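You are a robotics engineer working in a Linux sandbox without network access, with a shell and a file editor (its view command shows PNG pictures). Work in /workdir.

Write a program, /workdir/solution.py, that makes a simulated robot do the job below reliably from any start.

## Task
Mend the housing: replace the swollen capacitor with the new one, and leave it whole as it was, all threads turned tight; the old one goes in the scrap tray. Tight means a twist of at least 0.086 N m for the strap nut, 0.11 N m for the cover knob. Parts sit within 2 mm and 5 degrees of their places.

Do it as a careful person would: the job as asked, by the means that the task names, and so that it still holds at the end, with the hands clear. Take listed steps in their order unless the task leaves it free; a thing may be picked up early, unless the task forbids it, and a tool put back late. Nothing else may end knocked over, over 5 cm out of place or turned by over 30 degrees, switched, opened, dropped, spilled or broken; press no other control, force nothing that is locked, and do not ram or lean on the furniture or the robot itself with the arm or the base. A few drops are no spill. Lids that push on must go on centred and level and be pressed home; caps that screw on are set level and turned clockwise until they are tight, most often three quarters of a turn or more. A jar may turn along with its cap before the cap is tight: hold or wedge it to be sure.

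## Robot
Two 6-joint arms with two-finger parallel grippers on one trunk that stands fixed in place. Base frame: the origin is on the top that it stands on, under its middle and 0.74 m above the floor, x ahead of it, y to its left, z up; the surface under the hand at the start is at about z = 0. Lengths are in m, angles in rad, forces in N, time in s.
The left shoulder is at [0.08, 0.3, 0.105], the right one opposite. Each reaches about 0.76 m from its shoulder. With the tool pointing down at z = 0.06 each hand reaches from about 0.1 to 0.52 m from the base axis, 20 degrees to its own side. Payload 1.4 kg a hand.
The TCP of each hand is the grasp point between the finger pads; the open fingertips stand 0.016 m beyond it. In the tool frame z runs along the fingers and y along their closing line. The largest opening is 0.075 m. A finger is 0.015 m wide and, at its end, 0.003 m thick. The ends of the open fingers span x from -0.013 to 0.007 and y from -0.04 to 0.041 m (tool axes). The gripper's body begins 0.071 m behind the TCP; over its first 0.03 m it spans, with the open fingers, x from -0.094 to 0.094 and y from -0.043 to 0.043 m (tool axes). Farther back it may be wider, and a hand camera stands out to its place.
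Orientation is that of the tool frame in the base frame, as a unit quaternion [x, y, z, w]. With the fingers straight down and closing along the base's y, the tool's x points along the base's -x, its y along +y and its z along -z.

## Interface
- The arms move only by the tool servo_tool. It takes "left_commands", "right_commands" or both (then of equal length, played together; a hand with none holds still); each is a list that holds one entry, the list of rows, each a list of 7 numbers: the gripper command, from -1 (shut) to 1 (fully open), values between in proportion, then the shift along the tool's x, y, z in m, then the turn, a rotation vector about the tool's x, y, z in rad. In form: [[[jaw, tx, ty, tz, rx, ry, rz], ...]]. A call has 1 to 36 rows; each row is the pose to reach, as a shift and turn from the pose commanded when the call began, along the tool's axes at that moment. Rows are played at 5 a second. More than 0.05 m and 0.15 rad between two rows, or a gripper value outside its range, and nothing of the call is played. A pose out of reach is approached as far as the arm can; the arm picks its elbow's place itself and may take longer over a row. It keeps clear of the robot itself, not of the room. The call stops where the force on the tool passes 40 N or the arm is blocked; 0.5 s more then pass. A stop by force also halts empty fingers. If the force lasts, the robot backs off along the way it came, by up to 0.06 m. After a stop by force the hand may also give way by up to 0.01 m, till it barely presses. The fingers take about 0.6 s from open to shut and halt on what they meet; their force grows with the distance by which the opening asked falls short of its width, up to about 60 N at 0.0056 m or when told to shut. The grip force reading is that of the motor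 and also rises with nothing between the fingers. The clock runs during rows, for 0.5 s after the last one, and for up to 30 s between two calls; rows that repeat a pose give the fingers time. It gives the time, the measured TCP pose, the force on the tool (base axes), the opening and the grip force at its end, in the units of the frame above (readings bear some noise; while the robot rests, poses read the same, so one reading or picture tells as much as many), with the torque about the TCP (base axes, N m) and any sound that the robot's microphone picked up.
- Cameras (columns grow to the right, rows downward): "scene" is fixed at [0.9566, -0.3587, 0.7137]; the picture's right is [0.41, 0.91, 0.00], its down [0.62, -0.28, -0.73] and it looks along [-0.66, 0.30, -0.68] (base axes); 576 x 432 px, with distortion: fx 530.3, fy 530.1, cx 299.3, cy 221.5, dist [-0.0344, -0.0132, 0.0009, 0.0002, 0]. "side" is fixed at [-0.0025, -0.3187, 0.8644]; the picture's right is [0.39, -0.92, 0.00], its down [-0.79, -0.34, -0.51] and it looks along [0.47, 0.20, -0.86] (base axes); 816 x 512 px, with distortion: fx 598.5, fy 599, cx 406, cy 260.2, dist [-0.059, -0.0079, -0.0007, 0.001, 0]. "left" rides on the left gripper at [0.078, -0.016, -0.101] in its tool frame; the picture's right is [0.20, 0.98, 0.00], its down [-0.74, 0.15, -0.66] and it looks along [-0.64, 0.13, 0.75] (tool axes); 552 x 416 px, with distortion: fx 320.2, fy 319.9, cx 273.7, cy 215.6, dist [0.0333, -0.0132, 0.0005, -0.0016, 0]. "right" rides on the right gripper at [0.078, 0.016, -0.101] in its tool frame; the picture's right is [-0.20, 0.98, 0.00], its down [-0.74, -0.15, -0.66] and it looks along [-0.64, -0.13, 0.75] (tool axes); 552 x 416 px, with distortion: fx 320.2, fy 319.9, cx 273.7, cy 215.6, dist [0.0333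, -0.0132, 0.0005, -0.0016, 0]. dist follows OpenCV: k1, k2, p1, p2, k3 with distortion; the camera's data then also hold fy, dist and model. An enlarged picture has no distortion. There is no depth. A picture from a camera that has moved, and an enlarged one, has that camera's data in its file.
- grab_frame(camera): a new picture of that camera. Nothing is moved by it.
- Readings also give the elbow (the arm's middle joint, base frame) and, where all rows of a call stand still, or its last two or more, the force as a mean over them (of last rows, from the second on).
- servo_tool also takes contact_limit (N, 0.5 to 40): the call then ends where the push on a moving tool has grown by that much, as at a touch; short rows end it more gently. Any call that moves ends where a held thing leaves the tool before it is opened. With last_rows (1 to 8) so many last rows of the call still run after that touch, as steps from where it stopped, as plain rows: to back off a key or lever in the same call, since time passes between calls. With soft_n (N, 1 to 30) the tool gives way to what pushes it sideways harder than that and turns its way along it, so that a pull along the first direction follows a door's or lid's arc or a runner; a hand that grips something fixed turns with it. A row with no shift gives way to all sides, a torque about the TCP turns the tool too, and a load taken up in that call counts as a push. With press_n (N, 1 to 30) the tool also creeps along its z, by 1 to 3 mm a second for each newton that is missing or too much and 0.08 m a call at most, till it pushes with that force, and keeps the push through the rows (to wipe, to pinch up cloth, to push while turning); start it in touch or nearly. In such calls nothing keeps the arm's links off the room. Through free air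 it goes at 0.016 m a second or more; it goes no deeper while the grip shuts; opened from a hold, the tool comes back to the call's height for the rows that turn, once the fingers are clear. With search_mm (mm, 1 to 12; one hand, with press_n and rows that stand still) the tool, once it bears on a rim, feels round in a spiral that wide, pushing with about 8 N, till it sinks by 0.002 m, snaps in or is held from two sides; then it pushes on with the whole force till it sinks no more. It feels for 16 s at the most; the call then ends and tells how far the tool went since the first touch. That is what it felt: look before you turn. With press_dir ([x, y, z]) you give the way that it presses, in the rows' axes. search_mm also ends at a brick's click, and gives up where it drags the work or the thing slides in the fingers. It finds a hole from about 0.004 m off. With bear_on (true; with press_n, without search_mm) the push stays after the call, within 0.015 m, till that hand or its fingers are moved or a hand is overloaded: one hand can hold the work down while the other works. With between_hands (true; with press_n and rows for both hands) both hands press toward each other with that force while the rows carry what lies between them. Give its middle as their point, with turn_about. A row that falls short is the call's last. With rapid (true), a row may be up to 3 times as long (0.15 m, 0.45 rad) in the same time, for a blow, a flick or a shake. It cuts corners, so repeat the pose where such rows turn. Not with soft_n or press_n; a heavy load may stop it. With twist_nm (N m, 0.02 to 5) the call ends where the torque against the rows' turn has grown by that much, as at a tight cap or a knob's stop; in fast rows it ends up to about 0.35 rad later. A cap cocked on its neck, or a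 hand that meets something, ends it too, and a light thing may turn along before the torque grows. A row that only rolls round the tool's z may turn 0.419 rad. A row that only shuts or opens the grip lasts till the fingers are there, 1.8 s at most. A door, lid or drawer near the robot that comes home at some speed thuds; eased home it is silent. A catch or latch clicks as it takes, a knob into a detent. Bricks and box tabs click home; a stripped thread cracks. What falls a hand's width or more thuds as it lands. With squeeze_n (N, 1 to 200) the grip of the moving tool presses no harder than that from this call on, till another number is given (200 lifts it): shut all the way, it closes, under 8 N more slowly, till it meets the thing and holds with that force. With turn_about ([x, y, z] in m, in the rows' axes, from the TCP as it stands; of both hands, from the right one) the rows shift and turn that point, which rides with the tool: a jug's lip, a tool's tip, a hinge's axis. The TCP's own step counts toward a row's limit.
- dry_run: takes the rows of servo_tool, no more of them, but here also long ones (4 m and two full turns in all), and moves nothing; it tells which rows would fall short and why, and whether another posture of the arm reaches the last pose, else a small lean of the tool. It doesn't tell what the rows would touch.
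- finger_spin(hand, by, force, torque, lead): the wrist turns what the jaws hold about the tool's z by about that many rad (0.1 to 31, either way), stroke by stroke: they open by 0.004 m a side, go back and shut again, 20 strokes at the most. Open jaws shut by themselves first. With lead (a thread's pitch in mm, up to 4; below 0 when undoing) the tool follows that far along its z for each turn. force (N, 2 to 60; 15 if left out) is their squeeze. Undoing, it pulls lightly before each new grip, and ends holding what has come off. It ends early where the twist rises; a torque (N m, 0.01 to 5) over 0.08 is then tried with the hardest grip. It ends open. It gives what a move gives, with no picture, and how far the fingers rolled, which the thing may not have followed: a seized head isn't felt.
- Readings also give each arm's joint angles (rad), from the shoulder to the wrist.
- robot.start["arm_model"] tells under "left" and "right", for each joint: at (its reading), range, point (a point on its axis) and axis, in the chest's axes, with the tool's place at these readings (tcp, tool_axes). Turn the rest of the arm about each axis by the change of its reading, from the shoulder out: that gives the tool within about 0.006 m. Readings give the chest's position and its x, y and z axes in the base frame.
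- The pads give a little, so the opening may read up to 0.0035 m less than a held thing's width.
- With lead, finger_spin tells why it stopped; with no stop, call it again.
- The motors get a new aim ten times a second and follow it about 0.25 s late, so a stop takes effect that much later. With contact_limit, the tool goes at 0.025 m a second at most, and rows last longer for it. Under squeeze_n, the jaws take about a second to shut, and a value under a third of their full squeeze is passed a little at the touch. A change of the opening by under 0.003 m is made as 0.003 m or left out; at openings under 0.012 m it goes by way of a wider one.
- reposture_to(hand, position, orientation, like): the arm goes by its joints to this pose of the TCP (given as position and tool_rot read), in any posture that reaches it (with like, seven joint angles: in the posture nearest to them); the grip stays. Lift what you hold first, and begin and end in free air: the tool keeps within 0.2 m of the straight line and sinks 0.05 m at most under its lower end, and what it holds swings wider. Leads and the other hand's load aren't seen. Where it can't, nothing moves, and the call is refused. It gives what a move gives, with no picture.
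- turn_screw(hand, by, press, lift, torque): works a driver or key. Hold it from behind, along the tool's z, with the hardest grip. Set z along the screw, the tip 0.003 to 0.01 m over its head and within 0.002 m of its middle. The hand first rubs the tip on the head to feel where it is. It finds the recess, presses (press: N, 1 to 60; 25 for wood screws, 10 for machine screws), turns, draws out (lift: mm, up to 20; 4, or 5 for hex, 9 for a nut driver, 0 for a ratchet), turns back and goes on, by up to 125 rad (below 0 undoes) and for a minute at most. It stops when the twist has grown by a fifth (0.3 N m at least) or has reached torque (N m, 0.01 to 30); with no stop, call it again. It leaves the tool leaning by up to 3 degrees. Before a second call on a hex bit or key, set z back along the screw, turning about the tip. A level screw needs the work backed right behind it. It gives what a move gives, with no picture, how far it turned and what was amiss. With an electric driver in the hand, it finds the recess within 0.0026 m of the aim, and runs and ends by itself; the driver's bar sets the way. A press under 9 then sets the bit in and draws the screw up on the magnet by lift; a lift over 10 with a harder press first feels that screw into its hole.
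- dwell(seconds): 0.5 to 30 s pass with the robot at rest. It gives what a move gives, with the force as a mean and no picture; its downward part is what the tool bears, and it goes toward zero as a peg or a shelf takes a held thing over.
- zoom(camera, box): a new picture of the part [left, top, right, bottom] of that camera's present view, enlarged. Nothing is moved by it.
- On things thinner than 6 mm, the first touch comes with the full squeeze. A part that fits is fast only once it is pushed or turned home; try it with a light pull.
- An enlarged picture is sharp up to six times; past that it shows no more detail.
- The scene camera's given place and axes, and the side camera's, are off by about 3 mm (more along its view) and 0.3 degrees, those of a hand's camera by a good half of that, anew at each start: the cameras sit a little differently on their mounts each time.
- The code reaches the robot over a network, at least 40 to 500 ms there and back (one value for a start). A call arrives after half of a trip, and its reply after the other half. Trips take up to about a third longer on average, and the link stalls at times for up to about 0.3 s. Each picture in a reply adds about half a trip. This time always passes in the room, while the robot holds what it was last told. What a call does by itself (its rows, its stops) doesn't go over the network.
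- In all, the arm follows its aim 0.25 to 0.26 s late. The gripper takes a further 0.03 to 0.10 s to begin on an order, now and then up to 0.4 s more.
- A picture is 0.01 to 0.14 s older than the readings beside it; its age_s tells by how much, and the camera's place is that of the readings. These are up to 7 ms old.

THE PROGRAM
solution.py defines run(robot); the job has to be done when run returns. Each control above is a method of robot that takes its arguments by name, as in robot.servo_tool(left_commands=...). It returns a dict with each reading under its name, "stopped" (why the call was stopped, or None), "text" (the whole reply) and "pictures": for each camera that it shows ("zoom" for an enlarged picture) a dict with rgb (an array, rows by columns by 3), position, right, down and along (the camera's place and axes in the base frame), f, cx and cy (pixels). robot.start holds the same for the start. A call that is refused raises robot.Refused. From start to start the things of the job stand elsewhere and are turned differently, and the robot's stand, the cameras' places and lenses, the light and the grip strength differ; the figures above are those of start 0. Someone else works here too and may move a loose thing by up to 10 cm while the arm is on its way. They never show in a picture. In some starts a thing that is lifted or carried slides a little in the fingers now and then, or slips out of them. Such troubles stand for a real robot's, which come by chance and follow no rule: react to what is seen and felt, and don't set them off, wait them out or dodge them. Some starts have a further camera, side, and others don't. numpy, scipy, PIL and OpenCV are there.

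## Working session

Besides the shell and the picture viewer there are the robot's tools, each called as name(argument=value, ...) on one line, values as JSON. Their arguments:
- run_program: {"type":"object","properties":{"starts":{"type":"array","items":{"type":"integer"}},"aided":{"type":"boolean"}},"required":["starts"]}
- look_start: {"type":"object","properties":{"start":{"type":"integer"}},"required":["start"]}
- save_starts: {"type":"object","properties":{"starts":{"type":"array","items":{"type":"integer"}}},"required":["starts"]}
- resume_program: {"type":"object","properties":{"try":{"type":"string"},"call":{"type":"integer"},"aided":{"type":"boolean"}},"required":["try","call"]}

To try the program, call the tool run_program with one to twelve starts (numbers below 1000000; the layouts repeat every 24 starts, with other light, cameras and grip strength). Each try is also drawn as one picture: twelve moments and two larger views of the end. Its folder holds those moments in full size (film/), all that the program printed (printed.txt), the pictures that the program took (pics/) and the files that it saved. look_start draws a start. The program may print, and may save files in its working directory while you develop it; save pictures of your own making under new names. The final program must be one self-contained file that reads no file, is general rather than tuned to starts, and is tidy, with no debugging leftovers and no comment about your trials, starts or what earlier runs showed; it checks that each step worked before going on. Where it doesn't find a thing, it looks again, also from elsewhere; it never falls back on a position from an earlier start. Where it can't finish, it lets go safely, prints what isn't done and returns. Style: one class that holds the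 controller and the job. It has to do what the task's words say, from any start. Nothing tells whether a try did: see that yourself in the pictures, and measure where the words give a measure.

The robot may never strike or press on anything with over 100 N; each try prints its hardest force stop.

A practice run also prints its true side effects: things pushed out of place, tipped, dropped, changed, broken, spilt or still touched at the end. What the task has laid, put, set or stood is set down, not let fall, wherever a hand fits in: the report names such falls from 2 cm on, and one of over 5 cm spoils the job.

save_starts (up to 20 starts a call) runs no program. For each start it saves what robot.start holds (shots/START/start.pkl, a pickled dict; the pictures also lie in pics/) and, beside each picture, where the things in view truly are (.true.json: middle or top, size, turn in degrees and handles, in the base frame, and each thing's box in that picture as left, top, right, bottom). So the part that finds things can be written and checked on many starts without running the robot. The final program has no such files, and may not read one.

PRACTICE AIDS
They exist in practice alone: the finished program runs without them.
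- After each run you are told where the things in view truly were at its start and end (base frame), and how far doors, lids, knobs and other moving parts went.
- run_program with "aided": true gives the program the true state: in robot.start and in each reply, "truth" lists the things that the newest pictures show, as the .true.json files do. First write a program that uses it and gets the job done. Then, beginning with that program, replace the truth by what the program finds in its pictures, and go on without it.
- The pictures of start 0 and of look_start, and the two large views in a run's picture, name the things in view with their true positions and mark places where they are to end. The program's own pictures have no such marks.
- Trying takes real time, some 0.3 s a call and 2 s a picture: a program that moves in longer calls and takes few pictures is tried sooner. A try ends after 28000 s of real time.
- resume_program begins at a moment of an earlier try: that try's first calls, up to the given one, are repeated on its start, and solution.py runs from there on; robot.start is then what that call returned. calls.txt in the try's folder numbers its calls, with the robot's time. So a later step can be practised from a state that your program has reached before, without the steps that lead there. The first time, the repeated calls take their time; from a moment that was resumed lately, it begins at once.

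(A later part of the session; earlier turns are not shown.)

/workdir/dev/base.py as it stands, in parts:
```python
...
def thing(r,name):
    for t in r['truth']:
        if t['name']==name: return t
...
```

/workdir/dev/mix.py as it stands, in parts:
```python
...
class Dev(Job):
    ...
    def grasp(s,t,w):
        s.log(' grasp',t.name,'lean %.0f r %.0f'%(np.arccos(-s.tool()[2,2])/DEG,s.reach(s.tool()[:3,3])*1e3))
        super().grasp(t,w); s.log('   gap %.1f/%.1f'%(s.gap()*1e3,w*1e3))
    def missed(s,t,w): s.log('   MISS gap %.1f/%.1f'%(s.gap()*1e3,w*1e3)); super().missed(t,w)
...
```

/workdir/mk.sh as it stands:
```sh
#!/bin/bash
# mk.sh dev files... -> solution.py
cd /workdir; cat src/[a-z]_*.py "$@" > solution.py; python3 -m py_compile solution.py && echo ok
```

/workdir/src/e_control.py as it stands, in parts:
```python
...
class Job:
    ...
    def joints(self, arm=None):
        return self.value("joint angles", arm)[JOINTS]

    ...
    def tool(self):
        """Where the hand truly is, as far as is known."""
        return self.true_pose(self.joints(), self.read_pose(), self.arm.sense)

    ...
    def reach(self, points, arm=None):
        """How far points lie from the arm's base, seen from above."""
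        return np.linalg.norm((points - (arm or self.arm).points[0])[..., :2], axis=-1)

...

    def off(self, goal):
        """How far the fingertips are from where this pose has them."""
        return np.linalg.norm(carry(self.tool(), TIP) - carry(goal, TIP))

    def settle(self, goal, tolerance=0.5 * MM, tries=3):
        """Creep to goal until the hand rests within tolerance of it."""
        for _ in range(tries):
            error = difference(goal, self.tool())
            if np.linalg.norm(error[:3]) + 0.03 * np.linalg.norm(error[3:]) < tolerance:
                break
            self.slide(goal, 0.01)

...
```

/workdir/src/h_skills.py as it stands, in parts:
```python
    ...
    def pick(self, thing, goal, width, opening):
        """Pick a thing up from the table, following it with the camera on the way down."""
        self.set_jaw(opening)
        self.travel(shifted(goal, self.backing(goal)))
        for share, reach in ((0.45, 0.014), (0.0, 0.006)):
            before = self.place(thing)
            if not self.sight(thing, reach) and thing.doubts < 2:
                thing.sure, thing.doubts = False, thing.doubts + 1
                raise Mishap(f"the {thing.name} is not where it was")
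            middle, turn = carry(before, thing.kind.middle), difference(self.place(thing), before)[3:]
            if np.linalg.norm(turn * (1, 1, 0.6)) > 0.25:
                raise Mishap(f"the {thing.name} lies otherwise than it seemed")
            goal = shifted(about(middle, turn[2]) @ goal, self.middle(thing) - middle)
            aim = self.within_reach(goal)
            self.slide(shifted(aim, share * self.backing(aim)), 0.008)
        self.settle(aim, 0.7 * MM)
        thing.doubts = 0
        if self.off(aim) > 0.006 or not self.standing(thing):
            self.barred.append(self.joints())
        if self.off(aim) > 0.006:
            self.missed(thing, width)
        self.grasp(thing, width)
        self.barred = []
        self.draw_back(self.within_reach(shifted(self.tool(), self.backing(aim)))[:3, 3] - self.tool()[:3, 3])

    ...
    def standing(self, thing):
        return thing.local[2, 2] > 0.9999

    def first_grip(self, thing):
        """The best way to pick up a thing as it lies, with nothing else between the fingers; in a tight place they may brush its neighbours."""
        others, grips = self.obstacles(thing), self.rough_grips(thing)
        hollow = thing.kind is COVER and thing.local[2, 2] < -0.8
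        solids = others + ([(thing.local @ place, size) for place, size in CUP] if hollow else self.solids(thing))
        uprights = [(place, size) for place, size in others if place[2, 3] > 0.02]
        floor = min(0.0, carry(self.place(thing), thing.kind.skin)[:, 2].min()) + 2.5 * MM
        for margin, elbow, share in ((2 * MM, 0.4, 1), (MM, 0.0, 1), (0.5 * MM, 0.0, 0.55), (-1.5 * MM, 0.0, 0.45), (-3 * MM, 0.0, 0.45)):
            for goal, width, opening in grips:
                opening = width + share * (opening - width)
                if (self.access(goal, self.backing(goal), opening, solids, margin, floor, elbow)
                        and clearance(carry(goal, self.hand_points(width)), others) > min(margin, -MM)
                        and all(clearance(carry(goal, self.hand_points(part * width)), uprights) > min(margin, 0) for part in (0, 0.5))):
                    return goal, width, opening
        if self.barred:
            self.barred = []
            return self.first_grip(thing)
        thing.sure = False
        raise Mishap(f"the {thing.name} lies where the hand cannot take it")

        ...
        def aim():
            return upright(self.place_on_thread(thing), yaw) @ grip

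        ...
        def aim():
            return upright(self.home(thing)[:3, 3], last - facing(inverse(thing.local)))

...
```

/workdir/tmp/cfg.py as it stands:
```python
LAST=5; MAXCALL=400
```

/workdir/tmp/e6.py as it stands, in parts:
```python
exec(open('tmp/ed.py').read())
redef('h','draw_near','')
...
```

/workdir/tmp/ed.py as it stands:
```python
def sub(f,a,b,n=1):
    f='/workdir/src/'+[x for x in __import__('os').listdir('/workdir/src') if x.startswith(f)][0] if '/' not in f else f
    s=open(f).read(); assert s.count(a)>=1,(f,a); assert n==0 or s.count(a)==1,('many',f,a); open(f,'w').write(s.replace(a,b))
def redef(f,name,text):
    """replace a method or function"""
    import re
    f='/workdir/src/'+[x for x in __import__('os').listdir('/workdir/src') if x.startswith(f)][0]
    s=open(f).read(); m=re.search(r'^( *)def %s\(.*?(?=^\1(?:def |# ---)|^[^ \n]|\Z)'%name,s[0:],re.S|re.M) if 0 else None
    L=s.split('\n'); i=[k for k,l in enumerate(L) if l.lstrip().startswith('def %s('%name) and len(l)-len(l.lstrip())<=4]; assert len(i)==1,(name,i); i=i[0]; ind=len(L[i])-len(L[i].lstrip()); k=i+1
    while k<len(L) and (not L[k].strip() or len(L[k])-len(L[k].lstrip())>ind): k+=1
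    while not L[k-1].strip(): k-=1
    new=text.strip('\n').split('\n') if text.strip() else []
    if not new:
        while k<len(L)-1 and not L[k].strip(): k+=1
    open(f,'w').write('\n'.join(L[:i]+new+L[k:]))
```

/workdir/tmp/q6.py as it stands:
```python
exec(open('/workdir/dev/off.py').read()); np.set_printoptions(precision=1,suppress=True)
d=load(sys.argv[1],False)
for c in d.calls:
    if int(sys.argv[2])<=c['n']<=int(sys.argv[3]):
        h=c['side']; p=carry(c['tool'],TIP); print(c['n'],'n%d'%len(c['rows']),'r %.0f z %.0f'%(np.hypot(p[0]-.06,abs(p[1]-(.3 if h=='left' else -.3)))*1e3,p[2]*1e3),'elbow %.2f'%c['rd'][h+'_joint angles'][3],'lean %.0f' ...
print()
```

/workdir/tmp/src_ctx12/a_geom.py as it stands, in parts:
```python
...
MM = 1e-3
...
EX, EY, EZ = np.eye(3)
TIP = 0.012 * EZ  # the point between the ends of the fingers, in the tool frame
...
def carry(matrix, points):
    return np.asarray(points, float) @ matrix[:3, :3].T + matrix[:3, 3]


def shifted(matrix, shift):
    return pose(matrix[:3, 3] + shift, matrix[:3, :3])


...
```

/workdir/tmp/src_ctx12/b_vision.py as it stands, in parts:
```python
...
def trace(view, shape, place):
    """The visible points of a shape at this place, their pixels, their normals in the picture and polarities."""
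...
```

run_program(starts=[102,30,54,6,78], aided=true)

```text
start 102: the program ran to its end; ended at 317 s after 193 calls; force stops 0; side effects: none; picture: runs/054_start102/film.png
truly, at the start (base frame, m): brown switch housing middle [0.379, -0.174, 0.049], turned 37.0 degrees; housing cover middle [0.379, -0.174, 0.052], turned 37.0 degrees; new capacitor middle [0.732, -0.055, 0.023], turned 148.0 degrees; cover knob middle [0.379, -0.174, 0.097], turned 37.0 degrees; scrap top [0.143, -0.122, 0.004], turned -20.0 degrees; switch housing leaflet middle [0.373, 0.124, 0.133], turned 9.0 degrees; scrap tray middle [0.143, -0.122, 0.015], turned -20.0 degrees; spares board middle [0.706, -0.083, 0.01], turned 22.0 degrees
truly, at the end (base frame, m): brown switch housing middle [0.379, -0.174, 0.049], turned 37.0 degrees; housing cover middle [0.379, -0.174, 0.052], turned 37.0 degrees; new capacitor middle [0.423, -0.293, 0.019], turned -165.0 degrees; cover knob middle [0.379, -0.174, 0.097], turned 37.0 degrees; scrap top [0.143, -0.122, 0.004], turned -20.0 degrees; switch housing leaflet middle [0.373, 0.124, 0.133], turned 9.0 degrees; spares board middle [0.675, -0.095, 0.01], turned 23.0 degrees; scrap tray middle [0.143, -0.122, 0.015], turned -20.0 degrees
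Trying again: the fingers missed the new capacitor.
Trying again: the fingers missed the new capacitor.
Trying again: the fingers missed the new capacitor.
The capacitor is replaced and the housing is closed and tight.

start 30: the program ran to its end; ended at 152 s after 87 calls; force stops 0; side effects: none; picture: runs/054_start30/film.png
truly, at the start (base frame, m): brown switch housing middle [0.379, -0.174, 0.049], turned 37.0 degrees; housing cover middle [0.379, -0.174, 0.052], turned 37.0 degrees; new capacitor middle [0.732, -0.055, 0.023], turned 148.0 degrees; cover knob middle [0.379, -0.174, 0.097], turned 37.0 degrees; scrap top [0.143, -0.122, 0.004], turned -20.0 degrees; switch housing leaflet middle [0.373, 0.124, 0.133], turned 9.0 degrees; scrap tray middle [0.143, -0.122, 0.015], turned -20.0 degrees; spares board middle [0.706, -0.083, 0.01], turned 22.0 degrees
truly, at the end (base frame, m): brown switch housing middle [0.379, -0.174, 0.049], turned 37.0 degrees; housing cover middle [0.379, -0.174, 0.052], turned 37.0 degrees; new capacitor middle [0.422, -0.298, 0.019], turned -179.0 degrees; cover knob middle [0.379, -0.174, 0.097], turned 37.0 degrees; scrap top [0.143, -0.122, 0.004], turned -20.0 degrees; switch housing leaflet middle [0.373, 0.124, 0.133], turned 9.0 degrees; spares board middle [0.678, -0.092, 0.01], turned 23.0 degrees; scrap tray middle [0.143, -0.122, 0.015], turned -20.0 degrees
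The capacitor is replaced and the housing is closed and tight.

start 54: the program ran to its end; ended at 198 s after 120 calls; force stops 0; side effects: none; picture: runs/054_start54/film.png
truly, at the start (base frame, m): brown switch housing middle [0.379, -0.174, 0.049], turned 37.0 degrees; housing cover middle [0.379, -0.174, 0.052], turned 37.0 degrees; new capacitor middle [0.732, -0.055, 0.023], turned 148.0 degrees; cover knob middle [0.379, -0.174, 0.097], turned 37.0 degrees; scrap top [0.143, -0.122, 0.004], turned -20.0 degrees; switch housing leaflet middle [0.373, 0.124, 0.133], turned 9.0 degrees; scrap tray middle [0.143, -0.122, 0.015], turned -20.0 degrees; spares board middle [0.706, -0.083, 0.01], turned 22.0 degrees
truly, at the end (base frame, m): brown switch housing middle [0.379, -0.174, 0.049], turned 37.0 degrees; housing cover middle [0.379, -0.174, 0.052], turned 37.0 degrees; new capacitor middle [0.424, -0.297, 0.019], turned -164.0 degrees; cover knob middle [0.379, -0.174, 0.097], turned 37.0 degrees; scrap top [0.143, -0.122, 0.004], turned -20.0 degrees; switch housing leaflet middle [0.373, 0.124, 0.133], turned 9.0 degrees; spares board middle [0.673, -0.095, 0.01], turned 24.0 degrees; scrap tray middle [0.143, -0.122, 0.015], turned -20.0 degrees
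Trying again: the fingers missed the new capacitor.
The capacitor is replaced and the housing is closed and tight.

start 6: the program ran to its end; ended at 248 s after 193 calls; force stops 0; side effects: none; picture: runs/054_start6/film.png
truly, at the start (base frame, m): brown switch housing middle [0.379, -0.174, 0.049], turned 37.0 degrees; housing cover middle [0.379, -0.174, 0.052], turned 37.0 degrees; new capacitor middle [0.732, -0.055, 0.023], turned 148.0 degrees; cover knob middle [0.379, -0.174, 0.097], turned 37.0 degrees; scrap top [0.143, -0.122, 0.004], turned -20.0 degrees; switch housing leaflet middle [0.373, 0.124, 0.133], turned 9.0 degrees; scrap tray middle [0.143, -0.122, 0.015], turned -20.0 degrees; spares board middle [0.706, -0.083, 0.01], turned 22.0 degrees
truly, at the end (base frame, m): brown switch housing middle [0.379, -0.174, 0.049], turned 37.0 degrees; housing cover middle [0.379, -0.174, 0.052], turned 37.0 degrees; new capacitor middle [0.427, -0.293, 0.019], turned 180.0 degrees; cover knob middle [0.379, -0.174, 0.097], turned 37.0 degrees; scrap top [0.143, -0.122, 0.004], turned -20.0 degrees; switch housing leaflet middle [0.373, 0.124, 0.133], turned 9.0 degrees; spares board middle [0.676, -0.096, 0.01], turned 22.0 degrees; scrap tray middle [0.143, -0.122, 0.015], turned -20.0 degrees
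Trying again: the fingers missed the new capacitor.
Trying again: the fingers missed the new capacitor.
Trying again: a move was cut short: stopped in row 1 (right hand): the held thing left the tool; the commanded pose is now the measured one.
Trying again: the new capacitor lies otherwise than it seemed.
The capacitor is replaced and the housing is closed and tight.

start 78: the program ran to its end; ended at 176 s after 124 calls; force stops 0; side effects: none; picture: runs/054_start78/film.png
truly, at the start (base frame, m): brown switch housing middle [0.379, -0.174, 0.049], turned 37.0 degrees; housing cover middle [0.379, -0.174, 0.052], turned 37.0 degrees; new capacitor middle [0.732, -0.055, 0.023], turned 148.0 degrees; cover knob middle [0.379, -0.174, 0.097], turned 37.0 degrees; scrap top [0.143, -0.122, 0.004], turned -20.0 degrees; switch housing leaflet middle [0.373, 0.124, 0.133], turned 9.0 degrees; scrap tray middle [0.143, -0.122, 0.015], turned -20.0 degrees; spares board middle [0.706, -0.083, 0.01], turned 22.0 degrees
truly, at the end (base frame, m): brown switch housing middle [0.379, -0.174, 0.049], turned 37.0 degrees; housing cover middle [0.379, -0.174, 0.052], turned 37.0 degrees; new capacitor middle [0.424, -0.295, 0.019], turned -178.0 degrees; cover knob middle [0.379, -0.174, 0.097], turned 37.0 degrees; scrap top [0.143, -0.122, 0.004], turned -20.0 degrees; switch housing leaflet middle [0.373, 0.124, 0.133], turned 9.0 degrees; spares board middle [0.676, -0.094, 0.01], turned 23.0 degrees; scrap tray middle [0.143, -0.122, 0.015], turned -20.0 degrees
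Trying again: the fingers missed the new capacitor.
The capacitor is replaced and the housing is closed and tight.
```

```bash
cd /workdir; for s in 102 30 54 6 78; do echo "-- $s"; grep -E "grasp|MISS|gap|make_out|release|!!" runs/054_start$s/trace.txt | head -$((s==6?18:10)) | grep -v '!! Mishap the fingers' | cut -c1-120 | sed 's/new capacitor//'; done; python3 tmp/q6.py 054_start102 36 130;python3 tmp/q6.py 054_start6 36 110
```

```text
-- 102
17 29   make_out   d[-16.  -22.7  23.5] r[-94.7  24.6 -25.3] sup 0.92 n115 v7 err[ 3. -4. -2.] tilt 97/97
34 59   make_out   d[-0.1  0.5 -0.1] r[0.1 2.3 0.7] sup 0.99 n115 v9 err[ 2. -3. -2.] tilt 98/97
54 93    MISS gap 59.8/37.5
70 115   make_out   d[0.6 0.9 1.2] r[-0.2  0.1  0.9] sup 0.99 n115 v13 err[ 2. -3. -2.] tilt 98/97
87 144    MISS gap 62.9/37.0
103 165   make_out   d[1.7 2.8 1.4] r[ 0.5 -0.6  1.2] sup 0.97 n115 v17 err[ 2. -2. -3.] tilt 98/97
123 198    MISS gap 66.0/37.0
-- 30
17 27   make_out   d[-27.6 -12.3  23.2] r[-95.6  25.4 -23.1] sup 0.98 n115 v7 err[-4.  2. -2.] tilt 98/97
34 55   make_out   d[ 0.8  1.5 -0.3] r[-0.2 -0.1  0.7] sup 0.98 n115 v9 err[-5.  4. -3.] tilt 98/97
53 85  grasp  lean 56 r 684
55 88    gap 36.8/37.5
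63 112  release  table [ 475.3 -279.    14. ] tilt 100
76 134  grasp  lean 51 r 416
77 136    gap 37.7/37.5
83 148  release  table [ 413.8 -297.4   -0.9] tilt 0
-- 54
16 26   make_out   d[ -5.9 -29.1  23.5] r[-95.2  26.  -26. ] sup 0.94 n115 v7 err[  0. -11.  -2.] tilt 98/9
33 55   make_out   d[-0.5  1.5 -0.2] r[0.8 2.  1.2] sup 0.99 n115 v9 err[-1. -9. -2.] tilt 98/97
51 84    MISS gap 57.0/37.5
66 103   make_out   d[-7.  -0.5 -1. ] r[-0.   0.6  1. ] sup 0.99 n116 v13 err[ 0. -9. -2.] tilt 98/97
85 134  grasp  lean 56 r 682
87 137    gap 37.3/37.5
95 158  release  table [ 478.6 -341.6   15.8] tilt 101
108 180  grasp  lean 51 r 421
109 181    gap 37.6/37.5
-- 6
18 26   make_out   d[-18.7 -23.   21. ] r[-96.6  24.9 -24.6] sup 0.95 n116 v7 err[ 0. -9. -5.] tilt 99/97
37 52   make_out   d[-0.   1.   1.2] r[0.3 1.3 0.9] sup 0.97 n115 v9 err[-1. -7. -4.] tilt 99/97
55 76    MISS gap 60.3/37.5
70 93   make_out   d[-0.8  1.1  0.8] r[-0.3  0.4  0.3] sup 0.96 n115 v13 err[-1. -7. -4.] tilt 99/97
89 118    MISS gap 62.9/37.0
104 134   make_out   d[1.1 2.3 0.2] r[-0.4 -2.7 -0.7] sup 0.97 n115 v17 err[-1. -6. -4.] tilt 99/97
124 160  grasp  lean 58 r 673
125 163 !! Mishap a move was cut short: stopped in row 1 (right hand): the held thing left the tool; the com @ prepare>s
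135 175 !! Mishap the  lies otherwise than it seemed @ prepare>stand_up>pick
159 201  grasp  lean 51 r 677
161 204    gap 36.1/37.0
169 217  release  table [ 403.2 -331.3   13.6] tilt 91
182 233  grasp  lean 53 r 320
183 234    gap 37.4/37.5
189 244  release  table [ 420.3 -302.5   -1.2] tilt 0
-- 78
17 24   make_out   d[-11.  -26.3  23.7] r[-95.3  25.8 -25.5] sup 0.95 n115 v7 err[-1. -3. -2.] tilt 98/97
33 48   make_out   d[ 0.7 -0.4 -1.5] r[0.7 0.3 1.1] sup 1.00 n115 v9 err[-1. -3. -3.] tilt 97/97
56 76    MISS gap 56.5/37.5
73 96   make_out   d[-3.5 -1.1 -1.2] r[ 2.6 -2.4  0.5] sup 0.98 n115 v13 err[-1. -2. -3.] tilt 97/97
91 119  grasp  lean 56 r 684
93 122    gap 36.8/37.5
100 143  release  table [ 458.8 -303.9   23.5] tilt 113
113 161  grasp  lean 51 r 392
114 163    gap 37.4/37.5
37 n1 r 637 z 96 elbow 0.78 lean 35 g60  | 40 n17 r 682 z 62 elbow 0.64 lean 56 g60  | 43 n4 r 688 z 32 elbow 0.65 lean 56 g60  | 46 n2 r 698 z 18 elbow 0.58 lean 56 g60  | 49 n1 r 693 z 16 elbow 0.63 lean 56 g60  | 52 n1 r 693 z 18 elbow 0.63 lean 56 g60  | 54 n1 r 696 z 26 elbow 0.60 lean 57 g60  | 56 n1 r 696 z 26 elbow 0.59 lean 57 g67  | 58 n5 r 681 z 61 elbow 0.66 lean 56 g67  | 61 n3 r 682 z 91 elbow 0.51 lean 57 g67  | 65 n1 r 681 z 90 elbow 0.51 lean 57 g75  | 68 n18 r 634 z 92 elbow 0.78 lean 34 g75  | 72 n1 r 633 z 91 elbow 0.79 lean 34 g63  | 74 n14 r 677 z 74 elbow 0.63 lean 59 g63  | 77 n4 r 679 z 38 elbow 0.67 lean 58 g63  | 80 n2 r 693 z 33 elbow 0.59 lean 59 g63  | 82 n1 r 687 z 24 elbow 0.61 lean 58 g63  | 84 n1 r 687 z 25 elbow 0.62 lean 58 g63  | 87 n1 r 691 z 35 elbow 0.58 lean 59 g63  | 90 n1 r 690 z 35 elbow 0.59 lean 59 g70  | 93 n5 r 676 z 68 elbow 0.66 lean 59 g70  | 95 n3 r 677 z 94 elbow 0.49 lean 59 g70  | 99 n1 r 677 z 95 elbow 0.46 lean 59 g75  | 101 n14 r 631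 z 84 elbow 0.81 lean 33 g75  | 105 n1 r 631 z 84 elbow 0.83 lean 33 g66  | 107 n14 r 678 z 77 elbow 0.82 lean 59 g66  | 111 n5 r 680 z 38 elbow 0.85 lean 58 g66  | 114 n2 r 687 z 26 elbow 0.80 lean 58 g66  | 117 n1 r 690 z 27 elbow 0.74 lean 58 g66  | 120 n1 r 686 z 18 elbow 0.79 lean 58 g66  | 123 n1 r 690 z 32 elbow 0.75 lean 58 g66  | 125 n1 r 689 z 32 elbow 0.76 lean 58 g73  | 128 n5 r 673 z 66 elbow 0.83 lean 58 g73  | 130 n3 r 671 z 89 elbow 0.76 lean 58 g73  | 
39 n1 r 630 z 94 elbow 0.82 lean 34 g60  | 42 n17 r 675 z 65 elbow 0.68 lean 56 g60  | 45 n4 r 685 z 40 elbow 0.64 lean 57 g60  | 48 n3 r 690 z 22 elbow 0.60 lean 56 g60  | 50 n1 r 689 z 21 elbow 0.59 lean 56 g60  | 53 n1 r 688 z 22 elbow 0.59 lean 56 g60  | 55 n1 r 687 z 15 elbow 0.61 lean 56 g60  | 57 n1 r 687 z 18 elbow 0.61 lean 56 g67  | 59 n5 r 672 z 50 elbow 0.69 lean 55 g67  | 61 n3 r 672 z 76 elbow 0.56 lean 55 g67  | 65 n1 r 672 z 77 elbow 0.56 lean 55 g75  | 68 n18 r 629 z 89 elbow 0.82 lean 34 g75  | 72 n1 r 628 z 91 elbow 0.82 lean 34 g63  | 74 n14 r 673 z 66 elbow 0.54 lean 56 g63  | 77 n3 r 680 z 50 elbow 0.51 lean 57 g63  | 81 n3 r 681 z 22 elbow 0.57 lean 56 g63  | 84 n1 r 680 z 17 elbow 0.60 lean 55 g63  | 87 n1 r 685 z 36 elbow 0.55 lean 57 g63  | 89 n2 r 679 z 19 elbow 0.58 lean 55 g63  | 91 n1 r 680 z 18 elbow 0.58 lean 55 g70  | 93 n5 r 666 z 52 elbow 0.67 lean 55 g70  | 95 n3 r 664 z 79 elbow 0.51 lean 55 g70  | 99 n1 r 663 z 72 elbow 0.53 lean 54 g75  | 102 n13 r 629 z 93 elbow 0.84 lean 34 g75  | 107 n1 r 629 z 93 elbow 0.85 lean 34 g66  | 110 n14 r 671 z 67 elbow 0.87 lean 58 g66  | 
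```

```bash
cd /workdir; cat > tmp/e7.py <<'E'
exec(open('tmp/ed.py').read())
sub('e','''    def off(self, goal):
        """How far the fingertips are from where this pose has them."""
        return np.linalg.norm(carry(self.tool(), TIP) - carry(goal, TIP))
''','''    def off(self, goal, below=0.0):
        """How far the fingertips are from where this pose has them, or from up to this much below that."""
        error = carry(self.tool(), TIP) - carry(goal, TIP)
        return np.linalg.norm(error - np.clip(error[2], -below, 0) * EZ)
''')
sub('h','''        self.settle(aim, 0.7 * MM)
        thing.doubts = 0
        if self.off(aim) > 0.006 or not self.standing(thing):
            self.barred.append(self.joints())
        if self.off(aim) > 0.006:
            self.missed(thing, width)
''','''        below, tolerance = (0.012, 3 * MM) if self.reach(aim[:3, 3]) > 0.55 and not self.standing(thing) else (0.0, 0.5 * MM)
        for _ in range(4):
            if self.off(aim, below) > tolerance:
                self.settle(shifted(aim, -below / 6 * EZ), 0.7 * MM, 1)
        thing.doubts = 0
        if self.off(aim, below) > 0.006 or not self.standing(thing):
            self.barred.append(self.joints())
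        if self.off(aim, below) > 0.006:
            self.missed(thing, width)
''')
sub('h','((2 * MM, 0.4, 1), (MM, 0.0, 1)','((2 * MM, 0.55, 1), (MM, 0.0, 1)')
E
python3 tmp/e7.py; sed -i "s/s.log(' grasp',t.name,'lean %.0f r %.0f'%(np.arccos(-s.tool()\[2,2\])\/DEG,s.reach(s.tool()\[:3,3\])\*1e3))/s.log(' grasp',t.name,'lean %.0f r %.0f elbow %.2f'%(np.arccos(-s.tool()[2,2])\/DEG,s.reach(s.tool()[:3,3])*1e3,s.joints()[2]),'tip',carry(inverse(s.place(t))@s.tool(),TIP)*1e3,(inverse(s.place(t))@s.tool())[:3,1]*100)/" dev/mix.py; grep -c "elbow" dev/mix.py; ./mk.sh dev/mix.py tmp/cfg.py; cat > tmp/sum.sh <<'E'
cd /workdir; for d in runs/$1_start*; do echo "-- $d $(tail -1 $d/trace.txt)"; grep -E "grasp|MISS|gap [0-9.]*/|release|!!|DROP" $d/trace.txt | grep -v '!! Mishap the fingers missed' | head -${2:-4} | cut -c1-130 | sed 's/new capacitor//'; done
E
```

```text
1
ok
```

run_program(starts=[102,6,54,31,41,42,43,45,47,55,69,71], aided=true)

```text
start 102: the program ran to its end; ended at 162 s after 85 calls; force stops 0; side effects: none; picture: runs/055_start102/film.png
truly, at the start (base frame, m): brown switch housing middle [0.379, -0.174, 0.049], turned 37.0 degrees; housing cover middle [0.379, -0.174, 0.052], turned 37.0 degrees; new capacitor middle [0.732, -0.055, 0.023], turned 148.0 degrees; cover knob middle [0.379, -0.174, 0.097], turned 37.0 degrees; scrap top [0.143, -0.122, 0.004], turned -20.0 degrees; switch housing leaflet middle [0.373, 0.124, 0.133], turned 9.0 degrees; scrap tray middle [0.143, -0.122, 0.015], turned -20.0 degrees; spares board middle [0.706, -0.083, 0.01], turned 22.0 degrees
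truly, at the end (base frame, m): brown switch housing middle [0.379, -0.174, 0.049], turned 37.0 degrees; housing cover middle [0.379, -0.174, 0.052], turned 37.0 degrees; new capacitor middle [0.424, -0.293, 0.019], turned -179.0 degrees; cover knob middle [0.379, -0.174, 0.097], turned 37.0 degrees; scrap top [0.143, -0.122, 0.004], turned -20.0 degrees; switch housing leaflet middle [0.373, 0.124, 0.133], turned 9.0 degrees; spares board middle [0.672, -0.095, 0.01], turned 24.0 degrees; scrap tray middle [0.143, -0.122, 0.015], turned -20.0 degrees
The capacitor is replaced and the housing is closed and tight.

start 6: the program ran to its end; ended at 187 s after 138 calls; force stops 0; side effects: none; picture: runs/055_start6/film.png
truly, at the start (base frame, m): brown switch housing middle [0.379, -0.174, 0.049], turned 37.0 degrees; housing cover middle [0.379, -0.174, 0.052], turned 37.0 degrees; new capacitor middle [0.732, -0.055, 0.023], turned 148.0 degrees; cover knob middle [0.379, -0.174, 0.097], turned 37.0 degrees; scrap top [0.143, -0.122, 0.004], turned -20.0 degrees; switch housing leaflet middle [0.373, 0.124, 0.133], turned 9.0 degrees; scrap tray middle [0.143, -0.122, 0.015], turned -20.0 degrees; spares board middle [0.706, -0.083, 0.01], turned 22.0 degrees
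truly, at the end (base frame, m): brown switch housing middle [0.379, -0.174, 0.049], turned 37.0 degrees; housing cover middle [0.379, -0.174, 0.052], turned 37.0 degrees; new capacitor middle [0.428, -0.298, 0.019], turned -180.0 degrees; cover knob middle [0.379, -0.174, 0.097], turned 37.0 degrees; scrap top [0.143, -0.122, 0.004], turned -20.0 degrees; switch housing leaflet middle [0.373, 0.124, 0.133], turned 9.0 degrees; spares board middle [0.674, -0.094, 0.01], turned 24.0 degrees; scrap tray middle [0.143, -0.122, 0.015], turned -20.0 degrees
Trying again: the new capacitor is not where it was.
The capacitor is replaced and the housing is closed and tight.

start 54: the program ran to its end; ended at 148 s after 83 calls; force stops 0; side effects: none; picture: runs/055_start54/film.png
truly, at the start (base frame, m): brown switch housing middle [0.379, -0.174, 0.049], turned 37.0 degrees; housing cover middle [0.379, -0.174, 0.052], turned 37.0 degrees; new capacitor middle [0.732, -0.055, 0.023], turned 148.0 degrees; cover knob middle [0.379, -0.174, 0.097], turned 37.0 degrees; scrap top [0.143, -0.122, 0.004], turned -20.0 degrees; switch housing leaflet middle [0.373, 0.124, 0.133], turned 9.0 degrees; scrap tray middle [0.143, -0.122, 0.015], turned -20.0 degrees; spares board middle [0.706, -0.083, 0.01], turned 22.0 degrees
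truly, at the end (base frame, m): brown switch housing middle [0.379, -0.174, 0.049], turned 37.0 degrees; housing cover middle [0.379, -0.174, 0.052], turned 37.0 degrees; new capacitor middle [0.427, -0.293, 0.019], turned -179.0 degrees; cover knob middle [0.379, -0.174, 0.097], turned 37.0 degrees; scrap top [0.143, -0.122, 0.004], turned -20.0 degrees; switch housing leaflet middle [0.373, 0.124, 0.133], turned 9.0 degrees; spares board middle [0.672, -0.097, 0.01], turned 23.0 degrees; scrap tray middle [0.143, -0.122, 0.015], turned -20.0 degrees
The capacitor is replaced and the housing is closed and tight.

start 31: the program ran to its end; ended at 120 s after 88 calls; force stops 0; side effects: none; picture: runs/055_start31/film.png
truly, at the start (base frame, m): brown switch housing middle [0.4, -0.245, 0.049], turned 16.0 degrees; housing cover middle [0.4, -0.245, 0.052], turned 16.0 degrees; new capacitor middle [0.653, 0.001, 0.015], turned 68.0 degrees; cover knob middle [0.4, -0.245, 0.097], turned 16.0 degrees; scrap top [0.19, -0.117, 0.004], turned -13.0 degrees; switch housing leaflet middle [0.341, 0.111, 0.133], turned 4.0 degrees; scrap tray middle [0.19, -0.117, 0.015], turned -13.0 degrees; spares board middle [0.67, -0.089, 0.01], turned -16.0 degrees
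truly, at the end (base frame, m): brown switch housing middle [0.4, -0.245, 0.049], turned 16.0 degrees; housing cover middle [0.4, -0.245, 0.052], turned 16.0 degrees; new capacitor middle [0.277, -0.2, 0.019], turned -172.0 degrees; cover knob middle [0.4, -0.245, 0.097], turned 16.0 degrees; scrap top [0.19, -0.117, 0.004], turned -13.0 degrees; scrap tray middle [0.19, -0.117, 0.015], turned -13.0 degrees; switch housing leaflet middle [0.341, 0.111, 0.133], turned 4.0 degrees; spares board middle [0.67, -0.089, 0.01], turned -16.0 degrees; motor cover board middle [0.14, 0.07, -0.198], turned 0.0 degrees
Trying again: the new capacitor lies otherwise than it seemed.
The capacitor is replaced and the housing is closed and tight.

start 41: the program ran to its end; ended at 92 s after 65 calls; force stops 0; side effects: none; picture: runs/055_start41/film.png
truly, at the start (base frame, m): brown switch housing middle [0.378, -0.184, 0.049], turned 69.0 degrees; housing cover middle [0.378, -0.184, 0.052], turned 69.0 degrees; new capacitor middle [0.696, -0.151, 0.013], turned -2.0 degrees; cover knob middle [0.378, -0.184, 0.097], turned 69.0 degrees; scrap top [0.145, -0.111, 0.004], turned 4.0 degrees; switch housing leaflet middle [0.461, 0.14, 0.133], turned -11.0 degrees; scrap tray middle [0.145, -0.111, 0.015], turned 4.0 degrees; spares board middle [0.705, -0.075, 0.01], turned 0.0 degrees
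truly, at the end (base frame, m): brown switch housing middle [0.378, -0.184, 0.049], turned 69.0 degrees; housing cover middle [0.378, -0.184, 0.052], turned 69.0 degrees; new capacitor middle [0.305, -0.294, 0.019], turned -147.0 degrees; cover knob middle [0.378, -0.184, 0.097], turned 69.0 degrees; scrap top [0.145, -0.111, 0.004], turned 4.0 degrees; switch housing leaflet middle [0.461, 0.14, 0.133], turned -11.0 degrees; scrap tray middle [0.145, -0.111, 0.015], turned 4.0 degrees
The capacitor is replaced and the housing is closed and tight.

start 42: the program ran to its end; ended at 89 s after 64 calls; force stops 0; side effects: none; picture: runs/055_start42/film.png
truly, at the start (base frame, m): brown switch housing middle [0.365, -0.094, 0.049], turned -37.0 degrees; housing cover middle [0.365, -0.094, 0.052], turned -37.0 degrees; new capacitor middle [0.678, -0.113, 0.021], turned -176.0 degrees; cover knob middle [0.365, -0.094, 0.097], turned -37.0 degrees; scrap top [0.154, -0.111, 0.004], turned -13.0 degrees; switch housing leaflet middle [0.45, 0.132, 0.133], turned -4.0 degrees; spares board middle [0.616, -0.086, 0.01], turned 19.0 degrees; scrap tray middle [0.154, -0.111, 0.015], turned -13.0 degrees
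truly, at the end (base frame, m): brown switch housing middle [0.365, -0.094, 0.049], turned -37.0 degrees; housing cover middle [0.365, -0.094, 0.052], turned -37.0 degrees; new capacitor middle [0.295, -0.209, 0.019], turned -145.0 degrees; cover knob middle [0.365, -0.094, 0.097], turned -37.0 degrees; scrap top [0.154, -0.111, 0.004], turned -13.0 degrees; switch housing leaflet middle [0.45, 0.132, 0.133], turned -4.0 degrees; scrap tray middle [0.154, -0.111, 0.015], turned -13.0 degrees; spares board middle [0.616, -0.086, 0.01], turned 19.0 degrees
The capacitor is replaced and the housing is closed and tight.

start 43: the program ran to its end; ended at 108 s after 66 calls; force stops 0; side effects: none; picture: runs/055_start43/film.png
truly, at the start (base frame, m): brown switch housing middle [0.405, -0.245, 0.049], turned 20.0 degrees; housing cover middle [0.405, -0.245, 0.052], turned 20.0 degrees; new capacitor middle [0.712, -0.16, 0.014], turned -166.0 degrees; cover knob middle [0.405, -0.245, 0.097], turned 20.0 degrees; scrap top [0.209, -0.091, 0.004], turned -27.0 degrees; switch housing leaflet middle [0.467, 0.148, 0.133], turned 13.0 degrees; scrap tray middle [0.209, -0.091, 0.015], turned -27.0 degrees; spares board middle [0.657, -0.094, 0.01], turned 16.0 degrees
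truly, at the end (base frame, m): brown switch housing middle [0.405, -0.245, 0.049], turned 20.0 degrees; housing cover middle [0.405, -0.245, 0.052], turned 20.0 degrees; new capacitor middle [0.29, -0.191, 0.019], turned 178.0 degrees; cover knob middle [0.405, -0.245, 0.097], turned 20.0 degrees; scrap top [0.209, -0.091, 0.004], turned -27.0 degrees; scrap tray middle [0.209, -0.091, 0.015], turned -27.0 degrees; switch housing leaflet middle [0.467, 0.148, 0.133], turned 13.0 degrees; spares board middle [0.657, -0.094, 0.01], turned 16.0 degrees; motor cover board middle [0.14, 0.07, -0.198], turned 0.0 degrees
The capacitor is replaced and the housing is closed and tight.

start 45: the program ran to its end; ended at 54 s after 41 calls; force stops 0; side effects: none; picture: runs/055_start45/film.png
truly, at the start (base frame, m): brown switch housing middle [0.404, -0.184, 0.049], turned 3.0 degrees; housing cover middle [0.404, -0.184, 0.052], turned 3.0 degrees; new capacitor middle [0.709, -0.144, 0.01], turned -88.0 degrees; cover knob middle [0.404, -0.184, 0.097], turned 3.0 degrees; scrap top [0.194, -0.117, 0.004], turned -16.0 degrees; switch housing leaflet middle [0.442, 0.129, 0.133], turned 9.0 degrees; scrap tray middle [0.194, -0.117, 0.015], turned -16.0 degrees; spares board middle [0.611, -0.107, 0.01], turned 11.0 degrees
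truly, at the end (base frame, m): brown switch housing middle [0.404, -0.184, 0.049], turned 3.0 degrees; housing cover middle [0.404, -0.184, 0.052], turned 3.0 degrees; new capacitor middle [0.418, -0.304, 0.019], turned 180.0 degrees; cover knob middle [0.404, -0.184, 0.097], turned 3.0 degrees; scrap top [0.194, -0.117, 0.004], turned -16.0 degrees; switch housing leaflet middle [0.442, 0.129, 0.133], turned 9.0 degrees; spares board middle [0.611, -0.107, 0.01], turned 11.0 degrees; scrap tray middle [0.194, -0.117, 0.015], turned -16.0 degrees
The capacitor is replaced and the housing is closed and tight.

start 47: the program ran to its end; ended at 372 s after 242 calls; force stops 0; side effects: sw new is still touched; picture: runs/055_start47/film.png
truly, at the start (base frame, m): brown switch housing middle [0.347, -0.234, 0.049], turned -7.0 degrees; housing cover middle [0.347, -0.234, 0.052], turned -7.0 degrees; new capacitor middle [0.709, -0.121, 0.023], turned 47.0 degrees; cover knob middle [0.347, -0.234, 0.097], turned -7.0 degrees; scrap top [0.18, -0.122, 0.004], turned -5.0 degrees; switch housing leaflet middle [0.334, 0.139, 0.133], turned 8.0 degrees; scrap tray middle [0.18, -0.122, 0.015], turned -5.0 degrees; spares board middle [0.676, -0.11, 0.01], turned 26.0 degrees
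truly, at the end (base frame, m): brown switch housing middle [0.347, -0.234, 0.049], turned -7.0 degrees; housing cover middle [0.347, -0.234, 0.052], turned -7.0 degrees; new capacitor middle [0.299, -0.217, 0.194], turned -75.0 degrees; cover knob middle [0.347, -0.234, 0.097], turned -7.0 degrees; scrap top [0.172, -0.122, 0.004], turned -8.0 degrees; switch housing leaflet middle [0.334, 0.139, 0.133], turned 8.0 degrees; scrap tray middle [0.172, -0.122, 0.015], turned -8.0 degrees; spares board middle [0.667, -0.122, 0.01], turned 31.0 degrees
Trying again: the new capacitor is not where it was.
Trying again: the new capacitor did not come to rest on the table.
Trying again: the new capacitor did not come to rest on the table.
Trying again: the new capacitor did not come to rest on the table.
Trying again: the new capacitor did not come to rest on the table.
Trying again: the new capacitor did not come to rest on the table.
Trying again: the new capacitor did not come to rest on the table.
Trying again: the new capacitor did not come to rest on the table.
Trying again: the new capacitor did not come to rest on the table.
Trying again: the new capacitor did not come to rest on the table.
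Trying again: the new capacitor did not come to rest on the table.
Trying again: the new capacitor did not come to rest on the table.
Stopped: the new capacitor did not come to rest on the table. Not done: stand the new capacitor ready.

start 55: the program ran to its end; ended at 103 s after 60 calls; force stops 0; side effects: none; picture: runs/055_start55/film.png
truly, at the start (base frame, m): brown switch housing middle [0.4, -0.245, 0.049], turned 16.0 degrees; housing cover middle [0.4, -0.245, 0.052], turned 16.0 degrees; new capacitor middle [0.653, 0.001, 0.015], turned 68.0 degrees; cover knob middle [0.4, -0.245, 0.097], turned 16.0 degrees; scrap top [0.19, -0.117, 0.004], turned -13.0 degrees; switch housing leaflet middle [0.341, 0.111, 0.133], turned 4.0 degrees; scrap tray middle [0.19, -0.117, 0.015], turned -13.0 degrees; spares board middle [0.67, -0.089, 0.01], turned -16.0 degrees
truly, at the end (base frame, m): brown switch housing middle [0.4, -0.245, 0.049], turned 16.0 degrees; housing cover middle [0.4, -0.245, 0.052], turned 16.0 degrees; new capacitor middle [0.284, -0.206, 0.019], turned 175.0 degrees; cover knob middle [0.4, -0.245, 0.097], turned 16.0 degrees; scrap top [0.19, -0.117, 0.004], turned -13.0 degrees; scrap tray middle [0.19, -0.117, 0.015], turned -13.0 degrees; switch housing leaflet middle [0.341, 0.111, 0.133], turned 4.0 degrees; spares board middle [0.67, -0.089, 0.01], turned -16.0 degrees
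The capacitor is replaced and the housing is closed and tight.

start 69: the program ran to its end; ended at 59 s after 40 calls; force stops 0; side effects: none; picture: runs/055_start69/film.png
truly, at the start (base frame, m): brown switch housing middle [0.404, -0.184, 0.049], turned 3.0 degrees; housing cover middle [0.404, -0.184, 0.052], turned 3.0 degrees; new capacitor middle [0.709, -0.144, 0.01], turned -88.0 degrees; cover knob middle [0.404, -0.184, 0.097], turned 3.0 degrees; scrap top [0.194, -0.117, 0.004], turned -16.0 degrees; switch housing leaflet middle [0.442, 0.129, 0.133], turned 9.0 degrees; scrap tray middle [0.194, -0.117, 0.015], turned -16.0 degrees; spares board middle [0.611, -0.107, 0.01], turned 11.0 degrees
truly, at the end (base frame, m): brown switch housing middle [0.404, -0.184, 0.049], turned 3.0 degrees; housing cover middle [0.404, -0.184, 0.052], turned 3.0 degrees; new capacitor middle [0.422, -0.311, 0.019], turned 178.0 degrees; cover knob middle [0.404, -0.184, 0.097], turned 3.0 degrees; scrap top [0.194, -0.117, 0.004], turned -16.0 degrees; switch housing leaflet middle [0.442, 0.129, 0.133], turned 9.0 degrees; spares board middle [0.611, -0.107, 0.01], turned 11.0 degrees; scrap tray middle [0.194, -0.117, 0.015], turned -16.0 degrees
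The capacitor is replaced and the housing is closed and tight.

start 71: the program ran to its end; ended at 92 s after 67 calls; force stops 0; side effects: none; picture: runs/055_start71/film.png
truly, at the start (base frame, m): brown switch housing middle [0.347, -0.234, 0.049], turned -7.0 degrees; housing cover middle [0.347, -0.234, 0.052], turned -7.0 degrees; new capacitor middle [0.709, -0.121, 0.023], turned 47.0 degrees; cover knob middle [0.347, -0.234, 0.097], turned -7.0 degrees; scrap top [0.18, -0.122, 0.004], turned -5.0 degrees; switch housing leaflet middle [0.334, 0.139, 0.133], turned 8.0 degrees; scrap tray middle [0.18, -0.122, 0.015], turned -5.0 degrees; spares board middle [0.676, -0.11, 0.01], turned 26.0 degrees
truly, at the end (base frame, m): brown switch housing middle [0.347, -0.234, 0.049], turned -7.0 degrees; housing cover middle [0.347, -0.234, 0.052], turned -7.0 degrees; new capacitor middle [0.412, -0.32, 0.019], turned 178.0 degrees; cover knob middle [0.347, -0.234, 0.097], turned -7.0 degrees; scrap top [0.18, -0.122, 0.004], turned -5.0 degrees; switch housing leaflet middle [0.334, 0.139, 0.133], turned 8.0 degrees; scrap tray middle [0.18, -0.122, 0.015], turned -5.0 degrees; spares board middle [0.675, -0.109, 0.01], turned 26.0 degrees
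The capacitor is replaced and the housing is closed and tight.
```

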